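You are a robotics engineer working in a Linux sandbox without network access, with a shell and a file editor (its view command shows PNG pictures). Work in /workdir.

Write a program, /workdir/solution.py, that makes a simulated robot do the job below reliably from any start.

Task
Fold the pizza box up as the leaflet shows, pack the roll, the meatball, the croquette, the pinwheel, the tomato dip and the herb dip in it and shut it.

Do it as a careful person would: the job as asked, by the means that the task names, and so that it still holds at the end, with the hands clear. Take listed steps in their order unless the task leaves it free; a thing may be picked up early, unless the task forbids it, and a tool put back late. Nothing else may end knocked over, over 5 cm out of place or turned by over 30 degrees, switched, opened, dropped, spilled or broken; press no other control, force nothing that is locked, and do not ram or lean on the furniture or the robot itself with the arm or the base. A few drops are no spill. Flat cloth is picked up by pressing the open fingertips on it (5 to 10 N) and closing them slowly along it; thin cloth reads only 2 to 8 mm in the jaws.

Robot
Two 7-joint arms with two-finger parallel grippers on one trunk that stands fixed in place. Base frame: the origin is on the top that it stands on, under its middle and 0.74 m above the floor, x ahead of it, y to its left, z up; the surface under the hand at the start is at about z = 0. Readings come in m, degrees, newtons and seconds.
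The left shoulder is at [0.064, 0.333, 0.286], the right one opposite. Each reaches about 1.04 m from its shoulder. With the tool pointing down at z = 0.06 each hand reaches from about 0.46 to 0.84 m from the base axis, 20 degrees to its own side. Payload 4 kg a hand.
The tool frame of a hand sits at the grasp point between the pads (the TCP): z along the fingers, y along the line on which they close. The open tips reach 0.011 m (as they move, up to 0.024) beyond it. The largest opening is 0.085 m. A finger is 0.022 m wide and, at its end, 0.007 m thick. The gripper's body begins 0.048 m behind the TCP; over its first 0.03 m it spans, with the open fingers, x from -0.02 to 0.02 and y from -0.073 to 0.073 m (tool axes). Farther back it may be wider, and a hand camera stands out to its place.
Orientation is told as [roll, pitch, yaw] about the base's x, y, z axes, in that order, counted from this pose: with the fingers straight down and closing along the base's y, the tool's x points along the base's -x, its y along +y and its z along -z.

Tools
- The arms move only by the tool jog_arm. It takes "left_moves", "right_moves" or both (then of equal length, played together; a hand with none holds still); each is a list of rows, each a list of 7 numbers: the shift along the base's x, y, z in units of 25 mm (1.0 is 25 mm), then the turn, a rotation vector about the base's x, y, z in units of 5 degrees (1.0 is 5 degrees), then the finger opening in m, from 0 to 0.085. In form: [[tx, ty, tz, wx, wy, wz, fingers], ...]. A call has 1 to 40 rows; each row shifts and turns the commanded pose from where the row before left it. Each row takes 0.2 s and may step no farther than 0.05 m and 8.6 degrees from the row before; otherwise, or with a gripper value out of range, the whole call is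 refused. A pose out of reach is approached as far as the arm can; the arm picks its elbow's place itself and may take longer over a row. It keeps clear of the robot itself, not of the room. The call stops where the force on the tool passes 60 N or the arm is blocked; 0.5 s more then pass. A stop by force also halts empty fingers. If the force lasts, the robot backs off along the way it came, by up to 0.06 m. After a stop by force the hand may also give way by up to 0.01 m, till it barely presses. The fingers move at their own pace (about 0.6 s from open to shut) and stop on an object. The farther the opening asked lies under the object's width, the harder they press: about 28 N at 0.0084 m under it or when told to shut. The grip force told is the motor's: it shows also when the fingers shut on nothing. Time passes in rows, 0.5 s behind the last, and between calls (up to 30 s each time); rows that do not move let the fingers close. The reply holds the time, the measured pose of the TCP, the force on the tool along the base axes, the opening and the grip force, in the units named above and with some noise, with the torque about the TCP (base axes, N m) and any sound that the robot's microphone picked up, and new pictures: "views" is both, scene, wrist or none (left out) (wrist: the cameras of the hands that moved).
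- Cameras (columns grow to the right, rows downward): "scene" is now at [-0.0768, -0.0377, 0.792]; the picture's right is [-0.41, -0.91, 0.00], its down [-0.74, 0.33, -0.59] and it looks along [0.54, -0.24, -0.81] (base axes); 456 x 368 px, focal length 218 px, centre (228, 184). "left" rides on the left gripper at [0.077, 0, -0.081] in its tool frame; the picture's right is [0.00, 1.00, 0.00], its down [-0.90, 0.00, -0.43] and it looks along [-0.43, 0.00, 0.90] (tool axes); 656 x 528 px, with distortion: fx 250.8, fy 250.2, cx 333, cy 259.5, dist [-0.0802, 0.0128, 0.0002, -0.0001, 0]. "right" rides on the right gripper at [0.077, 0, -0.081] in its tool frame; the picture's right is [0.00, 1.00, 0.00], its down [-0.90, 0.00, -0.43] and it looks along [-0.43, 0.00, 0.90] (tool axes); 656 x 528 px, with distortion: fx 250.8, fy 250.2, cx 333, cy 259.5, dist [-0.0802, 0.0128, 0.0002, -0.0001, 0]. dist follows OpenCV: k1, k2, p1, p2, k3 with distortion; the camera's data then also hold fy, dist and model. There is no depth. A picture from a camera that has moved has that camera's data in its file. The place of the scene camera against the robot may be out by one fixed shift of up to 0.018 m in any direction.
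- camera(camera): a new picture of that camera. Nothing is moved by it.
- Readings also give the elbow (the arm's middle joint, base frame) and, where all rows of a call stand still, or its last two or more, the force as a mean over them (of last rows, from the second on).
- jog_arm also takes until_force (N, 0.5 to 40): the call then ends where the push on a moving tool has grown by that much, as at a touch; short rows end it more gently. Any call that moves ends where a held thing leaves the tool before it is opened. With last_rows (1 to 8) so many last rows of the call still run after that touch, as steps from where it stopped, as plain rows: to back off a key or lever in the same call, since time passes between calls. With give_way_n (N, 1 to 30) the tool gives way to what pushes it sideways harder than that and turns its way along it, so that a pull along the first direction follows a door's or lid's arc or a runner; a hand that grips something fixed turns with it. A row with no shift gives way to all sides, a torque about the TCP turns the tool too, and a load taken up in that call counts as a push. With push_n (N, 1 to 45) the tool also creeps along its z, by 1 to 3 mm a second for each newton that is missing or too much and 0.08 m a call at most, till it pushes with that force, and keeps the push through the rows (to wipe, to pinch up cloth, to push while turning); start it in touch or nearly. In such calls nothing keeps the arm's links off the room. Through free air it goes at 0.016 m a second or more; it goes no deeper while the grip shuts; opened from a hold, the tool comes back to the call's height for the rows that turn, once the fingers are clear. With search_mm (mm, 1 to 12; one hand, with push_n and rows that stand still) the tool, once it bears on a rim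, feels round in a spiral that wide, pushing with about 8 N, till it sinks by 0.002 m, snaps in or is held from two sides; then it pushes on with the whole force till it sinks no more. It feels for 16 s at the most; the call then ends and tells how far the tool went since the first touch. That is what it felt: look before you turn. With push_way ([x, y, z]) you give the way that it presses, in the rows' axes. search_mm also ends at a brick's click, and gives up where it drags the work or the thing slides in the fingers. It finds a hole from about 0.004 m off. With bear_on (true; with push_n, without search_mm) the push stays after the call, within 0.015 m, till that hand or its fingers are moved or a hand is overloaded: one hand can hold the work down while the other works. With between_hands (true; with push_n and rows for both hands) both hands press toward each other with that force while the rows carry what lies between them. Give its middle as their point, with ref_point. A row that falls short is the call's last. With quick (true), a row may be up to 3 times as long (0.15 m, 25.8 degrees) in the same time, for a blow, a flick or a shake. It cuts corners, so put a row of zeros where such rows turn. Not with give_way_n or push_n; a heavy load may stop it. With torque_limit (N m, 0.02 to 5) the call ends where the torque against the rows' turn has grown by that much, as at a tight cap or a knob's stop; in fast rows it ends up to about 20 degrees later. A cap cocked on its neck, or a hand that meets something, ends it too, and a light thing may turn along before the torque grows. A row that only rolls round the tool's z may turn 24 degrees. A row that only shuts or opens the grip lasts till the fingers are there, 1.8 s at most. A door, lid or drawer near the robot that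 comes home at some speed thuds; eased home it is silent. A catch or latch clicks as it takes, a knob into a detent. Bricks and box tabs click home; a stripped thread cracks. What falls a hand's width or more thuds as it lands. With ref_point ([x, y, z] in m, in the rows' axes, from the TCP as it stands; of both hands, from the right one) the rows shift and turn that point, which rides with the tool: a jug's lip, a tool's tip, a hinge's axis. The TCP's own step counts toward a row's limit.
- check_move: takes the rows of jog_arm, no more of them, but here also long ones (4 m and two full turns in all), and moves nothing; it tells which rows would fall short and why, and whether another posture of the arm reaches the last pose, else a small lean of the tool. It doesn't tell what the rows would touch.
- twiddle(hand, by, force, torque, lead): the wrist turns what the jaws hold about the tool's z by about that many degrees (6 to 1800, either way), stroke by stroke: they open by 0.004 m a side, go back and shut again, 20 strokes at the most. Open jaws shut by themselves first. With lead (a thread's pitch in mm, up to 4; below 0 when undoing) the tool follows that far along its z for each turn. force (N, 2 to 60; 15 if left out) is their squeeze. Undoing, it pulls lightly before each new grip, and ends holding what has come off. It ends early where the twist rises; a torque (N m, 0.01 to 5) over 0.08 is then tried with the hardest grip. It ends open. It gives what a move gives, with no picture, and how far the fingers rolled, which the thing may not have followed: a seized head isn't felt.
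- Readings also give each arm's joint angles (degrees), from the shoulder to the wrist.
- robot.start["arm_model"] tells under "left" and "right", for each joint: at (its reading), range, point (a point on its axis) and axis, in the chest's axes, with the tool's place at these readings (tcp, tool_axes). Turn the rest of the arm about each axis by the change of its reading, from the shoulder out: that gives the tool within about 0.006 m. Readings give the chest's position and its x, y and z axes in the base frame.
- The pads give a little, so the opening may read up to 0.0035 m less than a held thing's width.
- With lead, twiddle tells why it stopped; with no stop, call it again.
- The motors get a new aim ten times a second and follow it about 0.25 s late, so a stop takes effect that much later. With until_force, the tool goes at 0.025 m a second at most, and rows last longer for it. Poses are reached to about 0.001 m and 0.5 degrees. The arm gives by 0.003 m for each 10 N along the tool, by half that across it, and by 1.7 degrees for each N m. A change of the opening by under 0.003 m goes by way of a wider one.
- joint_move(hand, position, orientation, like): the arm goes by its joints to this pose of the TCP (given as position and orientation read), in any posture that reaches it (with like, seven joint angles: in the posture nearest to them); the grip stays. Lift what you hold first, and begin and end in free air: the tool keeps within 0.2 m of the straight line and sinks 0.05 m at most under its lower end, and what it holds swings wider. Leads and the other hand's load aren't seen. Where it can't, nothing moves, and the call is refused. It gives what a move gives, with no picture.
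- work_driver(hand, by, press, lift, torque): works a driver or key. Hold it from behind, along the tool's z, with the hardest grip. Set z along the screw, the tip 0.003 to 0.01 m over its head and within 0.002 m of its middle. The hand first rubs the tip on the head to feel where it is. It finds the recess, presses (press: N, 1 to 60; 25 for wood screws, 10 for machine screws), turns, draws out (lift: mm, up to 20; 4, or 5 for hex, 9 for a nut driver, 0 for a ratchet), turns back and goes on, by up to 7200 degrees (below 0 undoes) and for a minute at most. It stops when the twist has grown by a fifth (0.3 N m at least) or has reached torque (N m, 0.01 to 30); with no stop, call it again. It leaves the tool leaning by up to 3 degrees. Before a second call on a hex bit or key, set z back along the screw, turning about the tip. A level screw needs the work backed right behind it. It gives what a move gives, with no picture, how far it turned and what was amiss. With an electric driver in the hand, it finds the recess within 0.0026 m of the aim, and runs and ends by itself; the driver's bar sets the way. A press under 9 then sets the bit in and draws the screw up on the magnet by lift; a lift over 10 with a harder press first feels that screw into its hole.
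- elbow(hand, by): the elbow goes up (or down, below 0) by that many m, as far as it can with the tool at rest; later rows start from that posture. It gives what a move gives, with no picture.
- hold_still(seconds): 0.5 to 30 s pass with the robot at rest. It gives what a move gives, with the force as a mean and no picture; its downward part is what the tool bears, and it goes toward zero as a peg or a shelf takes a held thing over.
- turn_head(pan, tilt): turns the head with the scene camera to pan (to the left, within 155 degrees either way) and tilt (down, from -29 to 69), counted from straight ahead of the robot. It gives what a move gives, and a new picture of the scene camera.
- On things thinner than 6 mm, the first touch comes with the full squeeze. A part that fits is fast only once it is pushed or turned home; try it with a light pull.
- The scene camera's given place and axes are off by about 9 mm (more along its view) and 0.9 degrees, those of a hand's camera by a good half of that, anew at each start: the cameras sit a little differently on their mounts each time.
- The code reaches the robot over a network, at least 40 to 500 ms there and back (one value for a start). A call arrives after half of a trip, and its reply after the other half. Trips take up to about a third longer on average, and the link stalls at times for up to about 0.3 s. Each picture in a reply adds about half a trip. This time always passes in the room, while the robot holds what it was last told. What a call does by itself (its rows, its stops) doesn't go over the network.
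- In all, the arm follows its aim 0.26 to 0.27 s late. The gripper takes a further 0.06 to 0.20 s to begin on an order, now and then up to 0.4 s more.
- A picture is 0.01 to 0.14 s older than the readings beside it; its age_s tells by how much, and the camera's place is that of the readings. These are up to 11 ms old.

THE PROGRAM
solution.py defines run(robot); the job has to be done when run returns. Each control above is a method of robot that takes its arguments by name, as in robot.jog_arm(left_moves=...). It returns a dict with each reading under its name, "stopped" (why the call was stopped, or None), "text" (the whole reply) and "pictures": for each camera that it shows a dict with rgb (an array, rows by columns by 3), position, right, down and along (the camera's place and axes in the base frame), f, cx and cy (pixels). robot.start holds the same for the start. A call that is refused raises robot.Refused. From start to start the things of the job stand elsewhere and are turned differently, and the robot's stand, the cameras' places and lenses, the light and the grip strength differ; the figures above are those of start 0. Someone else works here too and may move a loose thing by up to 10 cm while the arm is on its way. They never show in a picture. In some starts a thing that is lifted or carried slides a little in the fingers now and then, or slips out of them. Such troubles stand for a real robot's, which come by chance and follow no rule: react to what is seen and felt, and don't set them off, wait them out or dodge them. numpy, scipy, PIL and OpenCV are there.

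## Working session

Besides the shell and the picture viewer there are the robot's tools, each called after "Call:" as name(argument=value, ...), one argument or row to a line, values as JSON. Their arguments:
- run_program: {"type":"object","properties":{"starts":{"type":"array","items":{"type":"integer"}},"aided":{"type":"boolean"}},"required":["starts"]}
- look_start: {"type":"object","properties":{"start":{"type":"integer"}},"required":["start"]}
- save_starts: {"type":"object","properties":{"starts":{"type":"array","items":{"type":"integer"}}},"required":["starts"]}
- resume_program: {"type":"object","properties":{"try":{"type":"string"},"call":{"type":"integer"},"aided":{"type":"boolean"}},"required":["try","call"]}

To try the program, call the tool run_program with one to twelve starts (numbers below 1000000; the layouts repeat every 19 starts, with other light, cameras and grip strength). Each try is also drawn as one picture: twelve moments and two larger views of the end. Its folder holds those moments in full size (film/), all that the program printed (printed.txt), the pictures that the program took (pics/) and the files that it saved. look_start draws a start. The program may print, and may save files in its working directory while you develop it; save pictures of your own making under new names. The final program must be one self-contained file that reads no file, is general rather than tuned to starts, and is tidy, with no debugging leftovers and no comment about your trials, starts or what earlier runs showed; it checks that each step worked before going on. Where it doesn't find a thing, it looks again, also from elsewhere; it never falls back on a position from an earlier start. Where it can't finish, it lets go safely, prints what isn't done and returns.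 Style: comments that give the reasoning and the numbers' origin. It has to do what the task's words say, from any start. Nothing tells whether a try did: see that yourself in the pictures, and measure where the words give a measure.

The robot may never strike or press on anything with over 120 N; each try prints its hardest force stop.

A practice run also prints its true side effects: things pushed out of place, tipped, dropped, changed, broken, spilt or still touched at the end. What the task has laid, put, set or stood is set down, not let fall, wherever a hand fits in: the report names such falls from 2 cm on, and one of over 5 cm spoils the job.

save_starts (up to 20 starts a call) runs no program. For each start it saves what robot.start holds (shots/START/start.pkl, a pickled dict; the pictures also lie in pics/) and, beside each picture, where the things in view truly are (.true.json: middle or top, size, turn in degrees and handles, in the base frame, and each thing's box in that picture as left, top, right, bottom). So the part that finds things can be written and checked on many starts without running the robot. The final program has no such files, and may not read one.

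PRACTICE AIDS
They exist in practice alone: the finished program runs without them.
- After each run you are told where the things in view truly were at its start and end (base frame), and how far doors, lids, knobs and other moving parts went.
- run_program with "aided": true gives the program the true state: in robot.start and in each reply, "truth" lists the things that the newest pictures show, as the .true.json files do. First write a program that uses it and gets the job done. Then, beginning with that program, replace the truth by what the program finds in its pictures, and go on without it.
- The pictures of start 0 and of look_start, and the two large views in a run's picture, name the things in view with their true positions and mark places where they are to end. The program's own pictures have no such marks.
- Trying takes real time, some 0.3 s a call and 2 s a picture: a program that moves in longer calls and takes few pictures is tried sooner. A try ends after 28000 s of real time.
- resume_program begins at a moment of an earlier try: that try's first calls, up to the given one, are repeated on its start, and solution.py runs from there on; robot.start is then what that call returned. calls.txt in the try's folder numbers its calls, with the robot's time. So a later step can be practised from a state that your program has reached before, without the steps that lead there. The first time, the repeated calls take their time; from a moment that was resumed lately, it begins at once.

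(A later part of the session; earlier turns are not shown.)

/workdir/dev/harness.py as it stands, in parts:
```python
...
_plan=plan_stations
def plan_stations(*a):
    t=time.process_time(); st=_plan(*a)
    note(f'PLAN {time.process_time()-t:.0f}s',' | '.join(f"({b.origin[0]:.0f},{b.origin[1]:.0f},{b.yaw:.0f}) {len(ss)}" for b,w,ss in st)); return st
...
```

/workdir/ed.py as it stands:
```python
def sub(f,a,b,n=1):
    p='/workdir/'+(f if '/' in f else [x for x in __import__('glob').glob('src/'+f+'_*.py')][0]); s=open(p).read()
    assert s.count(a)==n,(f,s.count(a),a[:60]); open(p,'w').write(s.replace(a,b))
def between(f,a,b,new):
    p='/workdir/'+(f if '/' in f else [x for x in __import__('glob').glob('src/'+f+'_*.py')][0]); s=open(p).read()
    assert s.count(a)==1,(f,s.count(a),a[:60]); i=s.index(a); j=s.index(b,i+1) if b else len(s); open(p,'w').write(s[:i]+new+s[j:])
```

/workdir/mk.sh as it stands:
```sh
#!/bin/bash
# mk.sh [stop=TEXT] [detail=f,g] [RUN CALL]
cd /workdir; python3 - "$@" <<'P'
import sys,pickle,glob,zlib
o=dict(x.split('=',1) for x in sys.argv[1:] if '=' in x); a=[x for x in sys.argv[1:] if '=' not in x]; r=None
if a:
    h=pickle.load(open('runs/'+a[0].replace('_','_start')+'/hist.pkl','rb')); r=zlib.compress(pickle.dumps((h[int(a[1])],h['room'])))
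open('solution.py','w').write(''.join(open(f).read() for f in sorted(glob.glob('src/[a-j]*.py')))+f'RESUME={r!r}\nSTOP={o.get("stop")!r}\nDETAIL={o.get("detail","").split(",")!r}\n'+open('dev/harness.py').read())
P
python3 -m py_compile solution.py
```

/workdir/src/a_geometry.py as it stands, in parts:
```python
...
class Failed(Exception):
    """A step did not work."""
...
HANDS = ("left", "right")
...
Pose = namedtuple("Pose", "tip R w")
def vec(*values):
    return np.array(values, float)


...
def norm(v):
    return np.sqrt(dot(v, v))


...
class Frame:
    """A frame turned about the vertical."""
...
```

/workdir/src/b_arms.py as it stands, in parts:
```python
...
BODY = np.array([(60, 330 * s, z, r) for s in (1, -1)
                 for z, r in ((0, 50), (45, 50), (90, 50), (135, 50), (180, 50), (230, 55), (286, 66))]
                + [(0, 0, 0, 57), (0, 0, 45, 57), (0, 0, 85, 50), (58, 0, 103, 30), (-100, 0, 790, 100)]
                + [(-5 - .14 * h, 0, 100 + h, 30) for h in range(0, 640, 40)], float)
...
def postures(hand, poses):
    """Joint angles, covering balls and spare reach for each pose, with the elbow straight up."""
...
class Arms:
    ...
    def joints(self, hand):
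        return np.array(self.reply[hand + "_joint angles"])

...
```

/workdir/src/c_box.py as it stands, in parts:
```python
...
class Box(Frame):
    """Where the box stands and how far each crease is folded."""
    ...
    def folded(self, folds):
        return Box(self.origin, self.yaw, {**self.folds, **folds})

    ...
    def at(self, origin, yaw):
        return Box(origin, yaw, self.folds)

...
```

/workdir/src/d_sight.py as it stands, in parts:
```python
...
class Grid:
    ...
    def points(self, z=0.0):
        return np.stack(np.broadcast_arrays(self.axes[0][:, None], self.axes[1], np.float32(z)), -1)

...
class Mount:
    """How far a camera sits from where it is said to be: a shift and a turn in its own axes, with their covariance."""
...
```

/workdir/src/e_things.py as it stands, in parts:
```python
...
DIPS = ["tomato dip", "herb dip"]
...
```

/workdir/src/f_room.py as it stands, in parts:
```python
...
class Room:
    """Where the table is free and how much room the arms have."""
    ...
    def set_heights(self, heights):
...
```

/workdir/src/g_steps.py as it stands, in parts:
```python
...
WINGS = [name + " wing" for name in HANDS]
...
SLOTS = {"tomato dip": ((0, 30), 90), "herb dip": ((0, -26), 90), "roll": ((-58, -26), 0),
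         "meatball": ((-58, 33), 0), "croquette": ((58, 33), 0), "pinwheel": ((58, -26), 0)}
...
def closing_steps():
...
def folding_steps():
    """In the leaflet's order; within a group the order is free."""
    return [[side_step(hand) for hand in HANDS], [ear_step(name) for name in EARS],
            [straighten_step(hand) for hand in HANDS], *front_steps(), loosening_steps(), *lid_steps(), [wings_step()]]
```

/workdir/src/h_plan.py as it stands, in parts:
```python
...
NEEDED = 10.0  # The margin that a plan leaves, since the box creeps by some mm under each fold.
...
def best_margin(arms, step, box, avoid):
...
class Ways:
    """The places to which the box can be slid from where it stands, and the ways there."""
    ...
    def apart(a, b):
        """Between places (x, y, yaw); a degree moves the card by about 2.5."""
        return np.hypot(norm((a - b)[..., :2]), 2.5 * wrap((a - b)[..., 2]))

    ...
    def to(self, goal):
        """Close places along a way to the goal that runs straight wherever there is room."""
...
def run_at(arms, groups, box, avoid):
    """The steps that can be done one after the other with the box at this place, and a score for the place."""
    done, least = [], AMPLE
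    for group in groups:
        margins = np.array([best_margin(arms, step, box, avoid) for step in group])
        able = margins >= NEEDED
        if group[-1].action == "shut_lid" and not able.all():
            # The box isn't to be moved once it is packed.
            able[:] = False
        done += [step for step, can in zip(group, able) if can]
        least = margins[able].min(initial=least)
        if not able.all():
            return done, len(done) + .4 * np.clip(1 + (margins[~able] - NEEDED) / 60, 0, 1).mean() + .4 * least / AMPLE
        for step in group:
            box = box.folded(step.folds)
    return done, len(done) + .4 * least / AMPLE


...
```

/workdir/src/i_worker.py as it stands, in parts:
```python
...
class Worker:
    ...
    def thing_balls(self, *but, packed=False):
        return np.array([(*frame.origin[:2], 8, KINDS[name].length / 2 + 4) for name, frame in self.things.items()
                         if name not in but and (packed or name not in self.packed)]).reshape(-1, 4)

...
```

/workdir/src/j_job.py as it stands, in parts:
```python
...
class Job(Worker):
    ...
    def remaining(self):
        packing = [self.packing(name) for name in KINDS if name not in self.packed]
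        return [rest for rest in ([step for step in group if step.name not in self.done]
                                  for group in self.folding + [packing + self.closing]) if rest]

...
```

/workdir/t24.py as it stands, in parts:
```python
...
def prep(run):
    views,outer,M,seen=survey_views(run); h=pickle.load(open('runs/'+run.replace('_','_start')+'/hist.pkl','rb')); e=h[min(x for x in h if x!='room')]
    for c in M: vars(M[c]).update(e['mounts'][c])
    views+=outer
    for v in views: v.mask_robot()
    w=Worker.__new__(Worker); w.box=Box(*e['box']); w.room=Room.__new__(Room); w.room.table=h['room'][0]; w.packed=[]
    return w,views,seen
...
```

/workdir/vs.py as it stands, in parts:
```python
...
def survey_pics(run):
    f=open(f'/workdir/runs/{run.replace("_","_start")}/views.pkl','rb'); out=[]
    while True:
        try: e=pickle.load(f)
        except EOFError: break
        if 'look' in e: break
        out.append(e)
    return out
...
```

```bash
cd /workdir && cat > offl.py <<'E'
import glob,pickle,time,sys
exec(''.join(open(f).read() for f in sorted(glob.glob('/workdir/src/[a-j]*.py'))))
np.set_printoptions(precision=1,suppress=True,linewidth=200)
_G=[]
def job_of(run,call=None):
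    h=pickle.load(open('/workdir/runs/'+run.replace('_','_start')+'/hist.pkl','rb')); room=h['room']
    ks=sorted(k for k in h if k!='room'); d=h[call or ks[0]]
    j=object.__new__(Job); j.room=Room(); j.arms=object.__new__(Arms); j.arms.room=j.room
    if not _G: _G.extend([folding_steps(),closing_steps()])
    j.folding,j.closing=_G; j.slots=dict(SLOTS); j.mounts={}
    j.box=Box(*d['box']); j.things={k:Frame(*f) for k,f in d['things'].items()}
    for c,m in d['mounts'].items(): vars(j.mounts.setdefault(c,Mount(c))).update(m)
    j.arms.told={h:Pose(*p) for h,p in d['told'].items()}; vars(j).update(d['plain'])
    j.arms.reply={h+'_joint angles':postures(h,j.arms.told[h])[0] for h in HANDS}
    j.room.table=room[0]; j.room.free=room[1].astype(float); j.room.set_heights(room[2])
    return j
E
cat > t27.py <<'E'
from offl import *
for run in sys.argv[1:]:
    j=job_of(run); t=time.time()
    try:
        st=plan_stations(j.arms,j.remaining(),j.box,j.thing_balls(*DIPS))
        b=st[-1][0].folded({"back wall": 43, "lid": 10, "flap": 96,**dict.fromkeys(WINGS,48)})
        print(run,f'{time.time()-t:.0f}s',' | '.join(f"({b.origin[0]:.0f},{b.origin[1]:.0f},{b.yaw:.0f}) {len(ss)}" for b,w,ss in st),'tuck',round(best_margin(j.arms,j.closing[0],b,j.thing_balls(*DIPS))),flush=True)
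    except Failed as e: print(run,e,flush=True)
E
export OMP_NUM_THREADS=1 OPENBLAS_NUM_THREADS=1
(timeout 570 python3 t27.py 062_19 062_20 059_2 060_3 059_4 059_5 060_6 059_7 062_8 060_9 > /tmp/a.txt 2>&1 &  timeout 570 python3 t27.py 060_10 062_30 062_12 060_13 062_33 062_34 060_16 056_17 062_37 > /tmp/b.txt 2>&1; wait); cat /tmp/a.txt /tmp/b.txt
```

```text
062_19 33s (232,-250,81) 0 | (352,-250,81) 1 | (352,-130,171) 10 | (272,-250,-27) 5 | (352,-30,171) 8 tuck 25
062_20 37s (263,-311,75) 0 | (343,-351,75) 1 | (363,-111,171) 11 | (263,-231,-21) 4 | (343,-31,177) 8 tuck 28
059_2 37s (212,-284,90) 0 | (352,-104,90) 1 | (352,-104,150) 11 | (272,-144,-150) 3 | (352,-84,144) 9 tuck 18
060_3 30s (246,-353,76) 0 | (346,-353,76) 1 | (366,-153,160) 10 | (286,-253,-26) 4 | (366,-93,136) 9 tuck 19
059_4 23s (221,418,75) 0 | (441,178,75) 5 | (341,218,9) 7 | (441,198,33) 12 tuck 25
059_5 30s (295,-372,78) 0 | (335,-372,78) 1 | (355,-192,162) 10 | (335,-12,-168) 4 | (355,-52,162) 9 tuck 23
060_6 there is no place where the arms can pack the tomato dip
059_7 33s (233,353,-94) 0 | (333,353,-94) 4 | (373,213,14) 8 | (393,113,20) 4 | (433,133,44) 8 tuck 27
062_8 there is no place where the arms can pack the tomato dip
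060_9 31s (255,-318,62) 0 | (255,-218,62) 1 | (355,-118,170) 11 | (275,-238,-22) 4 | (355,-38,176) 8 tuck 30
060_10 34s (218,-288,84) 0 | (298,-108,84) 1 | (298,-108,150) 10 | (278,-228,-18) 5 | (298,-48,168) 8 tuck 25
062_30 33s (196,-82,-107) 0 | (316,-322,-107) 1 | (436,-202,151) 11 | (256,-62,-155) 3 | (396,-142,145) 9 tuck 26
062_12 24s (219,422,-86) 0 | (339,382,-86) 3 | (399,302,-170) 10 | (439,202,34) 11 tuck 27
060_13 40s (335,-410,98) 0 | (355,-330,98) 5 | (335,-190,176) 7 | (355,-90,170) 3 | (275,-110,-88) 1 | (355,-110,134) 8 tuck 21
062_33 41s (277,352,-95) 0 | (317,312,-95) 1 | (377,272,37) 9 | (317,332,-179) 3 | (497,232,43) 2 | (437,152,61) 9 tuck 25
062_34 33s (229,-211,74) 0 | (249,-191,74) 1 | (349,-111,170) 11 | (289,-131,-154) 3 | (349,-51,164) 9 tuck 24
060_16 42s (231,363,-92) 0 | (331,263,-92) 1 | (391,243,40) 9 | (471,323,154) 3 | (351,183,-26) 2 | (451,183,52) 9 tuck 27
Traceback (most recent call last):
  File "/workdir/t27.py", line 5, in <module>
    st=plan_stations(j.arms,j.remaining(),j.box,j.thing_balls(*DIPS))
                            ~~~~~~~~~~~^^
  File "<string>", line 2113, in remaining
AttributeError: 'Job' object has no attribute 'packed'. Did you mean: 'pack'?
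```

```bash
cd /workdir && cat > t28.py <<'E'
from offl import *
for run in sys.argv[1:]:
    j=job_of(run); t=time.time(); G=j.remaining(); b=j.box
    for g in G[:-1]:
        for s in g: b=b.folded(s.folds)
    av=j.thing_balls(*DIPS)
    W=Ways(j.room,b.at((330,-100 if j.box.origin[1]<0 else 200),170),av)
    op=np.flatnonzero(W.spaces>12); print(run,j.room.table.ravel(),len(op),np.isfinite(W.lengths[op]).sum(),{k:tuple(f.origin[:2].round()) for k,f in j.things.items()})
    op=np.random.default_rng(0).permutation(op)[:1500]
    M=np.array([[best_margin(j.arms,s,b.at(W.nodes[n,:2],W.nodes[n,2]),av) for s in G[-1]] for n in op])
    print([s.name[-8:] for s in G[-1]]); print((M>=10).sum(0),'packs',(M[:,:6]>=10).all(1).sum(),'all',(M>=10).all(1).sum(),(M>=5).all(1).sum(),f'{time.time()-t:.0f}s')
    for k in np.argsort(-M.min(1))[:6]: print('  ',W.nodes[op[k]],M[k])
E
export OMP_NUM_THREADS=1 OPENBLAS_NUM_THREADS=1
(timeout 570 python3 t28.py 060_6 062_33 > /tmp/a.txt 2>&1 &  timeout 570 python3 t28.py 062_8 062_37 > /tmp/b.txt 2>&1; wait); cat /tmp/a.txt /tmp/b.txt | sed 's/np.float64//g'
```

```text
060_6 [-240. -940.  444.  704.] 6515 6515 {'roll': ((165.0), (-534.0)), 'meatball': ((108.0), (-579.0)), 'croquette': ((215.0), (-595.0)), 'pinwheel': ((160.0), (-641.0)), 'herb dip': ((150.0), (-23.0)), 'tomato dip': ((364.0), (-117.0))}
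['mato dip', 'herb dip', 'the roll', 'meatball', 'roquette', 'pinwheel', 'he wings', 'lid shut']
[1218 1252 1200  423  411  469  163 1302] packs 80 all 23 50 34s
   [350. -40. 524.] [34.2 45.9 44.3 34.1 21.1 31.5 21.2 50.2]
   [330. -20. 170.] [29.  40.5 50.3 34.1 21.  21.  20.3 45.4]
   [350. -40. 170.] [29.  45.3 43.2 34.1 20.1 32.2 25.7 50.2]
   [330. -20. 182.] [30.  37.5 50.3 34.1 19.4 28.7 21.  40.6]
   [310. -20. 176.] [26.2 34.9 50.3 34.1 17.2 22.9 24.9 38.4]
   [ 350. -100.  494.] [50.3 50.3 50.3 19.2 16.5 30.2 18.3 50.3]
062_33 [ -44. -604.  636.  940.] 9455 9455 {'roll': ((129.0), (751.0)), 'meatball': ((61.0), (723.0)), 'croquette': ((158.0), (677.0)), 'pinwheel': ((93.0), (649.0)), 'herb dip': ((253.0), (110.0)), 'tomato dip': ((80.0), (134.0))}
['mato dip', 'herb dip', 'the roll', 'meatball', 'roquette', 'pinwheel', 'he wings', 'lid shut']
[1283 1249  783  813  749  731  158 1280] packs 369 all 46 92 32s
   [450. 160. 398.] [50.3 46.8 37.7 24.6 36.3 48.6 24.9 50.2]
   [450. 180. 410.] [50.2 42.7 38.4 24.6 34.6 47.  26.9 50.2]
   [450. 200. 416.] [50.2 41.2 37.6 23.7 32.  44.7 23.6 50.2]
   [450. 160. 416.] [50.3 44.9 42.4 28.3 34.  47.3 23.6 50.2]
   [410. 140. 428.] [50.3 50.  39.8 26.2 23.  36.8 22.6 50.2]
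   [410. 180. 428.] [50.3 46.4 34.4 20.6 20.2 33.8 30.6 47.7]
062_8 [-340. -536.  344.  940.] 1731 1731 {'roll': ((233.0), (-248.0)), 'meatball': ((233.0), (-176.0)), 'croquette': ((154.0), (-249.0)), 'pinwheel': ((153.0), (-177.0)), 'herb dip': ((232.0), (407.0)), 'tomato dip': ((187.0), (310.0))}
['mato dip', 'herb dip', 'the roll', 'meatball', 'roquette', 'pinwheel', 'he wings', 'lid shut']
[1485 1497 1391 1478  591 1446   42 1450] packs 531 all 22 57 40s
   [250.  40. 368.] [23.4 50.3 50.2 34.1 19.4 50.3 19.4 36.9]
   [250.  40. 380.] [27.3 50.2 50.2 34.1 16.  50.3 16.8 37.5]
   [250.  20. 374.] [23.4 50.3 50.2 34.1 21.2 50.3 15.6 41.1]
   [250.  20. 368.] [23.4 50.3 50.2 34.1 22.9 50.3 15.5 40.8]
   [250.   0. 170.] [21.  50.2 50.2 34.1 25.9 50.2 15.1 44.9]
   [250.  40. 362.] [23.4 50.2 50.2 34.1 21.1 50.3 15.  36.5]
062_37 [ -44. -940.  636.  536.] 12155 12155 {'roll': ((180.0), (203.0)), 'meatball': ((252.0), (197.0)), 'croquette': ((189.0), (284.0)), 'pinwheel': ((262.0), (276.0)), 'herb dip': ((193.0), (-420.0)), 'tomato dip': ((294.0), (-363.0))}
['mato dip', 'herb dip', 'the roll', 'meatball', 'roquette', 'pinwheel', 'he wings', 'lid shut']
[1455 1469 1410 1472  867 1451  177 1415] packs 754 all 94 165 41s
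   [ 370. -200.  350.] [43.4 48.3 50.3 34.1 32.7 50.3 26.2 50.3]
   [ 430. -140.  476.] [50.3 50.3 42.4 31.6 29.2 50.3 26.1 50.3]
   [ 430. -160.  476.] [50.3 50.3 40.8 34.1 26.5 50.2 26.1 50.3]
   [ 330. -180.  356.] [50.3 32.3 50.3 34.1 26.1 50.3 26.7 50.3]
   [ 410. -120.  488.] [50.3 50.3 42.3 28.7 25.3 50.3 26.9 50.2]
   [ 330. -200.  350.] [50.3 40.7 50.3 34.1 23.8 50.3 24.7 50.3]
```

```bash
cd /workdir && cat > e1.py <<'E'
from ed import *
sub('h','''        able = margins >= NEEDED
        if group[-1].action == "shut_lid" and not able.all():
            # The box isn't to be moved once it is packed.
            able[:] = False
''','''        if group[-1].action == "shut_lid":
            # The box isn't to be moved once it is packed.
            margins[:] = margins.min()
        able = margins >= NEEDED
''')
between('h','def plan_stations(',None,'''def next_station(arms, groups, box, avoid):
    """The best place that the box can be slid to, the way there and the steps that can be done there."""
    ways, tried, random = Ways(arms.room, box, avoid), {}, np.random.default_rng(0)
    places = ways.nodes
    free = np.flatnonzero(np.isfinite(ways.lengths) & (ways.spaces > 12))
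    for _ in range(8):
        # Random places first, then ever closer neighbours of the best.
        for count, parents, spread in ((160, 0, 0), (10, 6, 80), (10, 3, 45), (10, 2, 30), (10, 1, 30)):
            best = sorted(tried, key=lambda node: -tried[node][1])[:parents]
            for near in [free[ways.apart(places[free], places[node]) < spread] for node in best] or [free]:
                for node in random.permutation(np.setdiff1d(near, list(tried)))[:count]:
                    steps, score = run_at(arms, groups, box.at(places[node, :2], places[node, 2]), avoid)
                    score += min(ways.spaces[node], 30) / 150 - min(ways.lengths[node], 3000) / 10000
                    tried[node] = steps, score + bool(steps)
        node = max(tried, key=lambda node: tried[node][1], default=None)
        if node is not None and tried[node][0]:
            return box.at(places[node, :2], places[node, 2]), ways.to(places[node]), tried[node][0]
    raise Failed("there is no place where the arms can " + groups[0][0].name)


def plan_stations(arms, groups, box, avoid):
    """Places for the box, each with the way there and as long a run of steps as the two arms can do there."""
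    # The blank may lie partly under an arm's foot, where it can't be folded.
    free = min(norm(box.points() - ball[:3]).min() - ball[3] for ball in BODY) > 0
    stations = [(box, vec(*box.origin[:2], box.yaw)[None], run_at(arms, groups, box, avoid)[0] if free else [])]
    while True:
        box, _, steps = stations[-1]
        for step in steps:
            box = box.folded(step.folds)
        groups = [rest for rest in ([step for step in group if step not in steps] for group in groups) if rest]
        if not groups:
            return stations
        stations.append(next_station(arms, groups, box, avoid))


''')
E
python3 e1.py && ./mk.sh
export OMP_NUM_THREADS=1 OPENBLAS_NUM_THREADS=1
(timeout 570 python3 t27.py 060_6 062_8 062_19 062_20 059_2 060_3 059_4 059_5  059_7 > /tmp/a.txt 2>&1 &  timeout 570 python3 t27.py 060_9 060_10 062_30 062_12 060_13 062_33 062_34 060_16 062_37 > /tmp/b.txt 2>&1; wait); cat /tmp/a.txt /tmp/b.txt
```

```text
060_6 21s (217,-275,76) 0 | (357,-375,76) 5 | (357,-275,16) 8 | (357,-95,166) 11 tuck 34
062_8 33s (191,66,74) 0 | (251,66,74) 5 | (251,6,56) 6 | (131,126,-124) 2 | (251,-34,-10) 3 | (251,26,8) 8 tuck 17
062_19 30s (232,-250,81) 0 | (352,-250,81) 1 | (352,-130,171) 10 | (272,-250,-27) 5 | (352,-190,87) 8 tuck 15
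062_20 31s (263,-311,75) 0 | (343,-351,75) 1 | (363,-111,171) 11 | (323,-131,-159) 3 | (343,-51,159) 9 tuck 20
059_2 33s (212,-284,90) 0 | (352,-104,90) 1 | (352,-104,150) 11 | (272,-144,-150) 3 | (352,-64,156) 9 tuck 21
060_3 28s (246,-353,76) 0 | (346,-353,76) 1 | (366,-153,148) 11 | (306,-133,-158) 3 | (366,-93,136) 9 tuck 19
059_4 29s (221,418,75) 0 | (441,178,75) 5 | (401,278,-171) 7 | (401,338,-177) 1 | (441,198,33) 11 tuck 25
059_5 32s (295,-372,78) 0 | (335,-372,78) 1 | (335,-152,168) 10 | (275,-232,-24) 5 | (355,-32,174) 8 tuck 28
059_7 23s (233,353,-94) 0 | (333,353,-94) 4 | (373,213,14) 8 | (433,193,32) 12 tuck 27
060_9 33s (255,-318,62) 0 | (255,-218,62) 1 | (355,-118,170) 11 | (275,-238,-22) 4 | (355,-38,176) 8 tuck 30
060_10 32s (218,-288,84) 0 | (298,-108,84) 1 | (298,-108,150) 10 | (278,-208,-18) 5 | (298,-48,168) 8 tuck 25
062_30 29s (196,-82,-107) 0 | (316,-322,-107) 1 | (436,-202,151) 11 | (256,-122,-137) 3 | (396,-142,145) 9 tuck 26
062_12 21s (219,422,-86) 0 | (339,382,-86) 3 | (399,302,-170) 10 | (459,242,40) 11 tuck 21
060_13 36s (335,-410,98) 0 | (355,-330,98) 5 | (335,-190,176) 7 | (295,-350,-4) 1 | (295,-190,-154) 2 | (355,-110,134) 9 tuck 21
062_33 32s (277,352,-95) 0 | (317,312,-95) 1 | (377,272,37) 9 | (397,332,175) 3 | (457,212,37) 11 tuck 12
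062_34 31s (229,-211,74) 0 | (249,-191,74) 1 | (349,-111,170) 11 | (289,-131,-154) 3 | (349,-51,164) 9 tuck 24
060_16 42s (231,363,-92) 0 | (331,263,-92) 1 | (391,243,40) 9 | (391,343,160) 3 | (351,183,-26) 2 | (451,183,52) 9 tuck 27
062_37 34s (217,-146,-71) 1 | (257,-146,157) 9 | (257,-6,-161) 5 | (417,-126,127) 9 tuck 27
```

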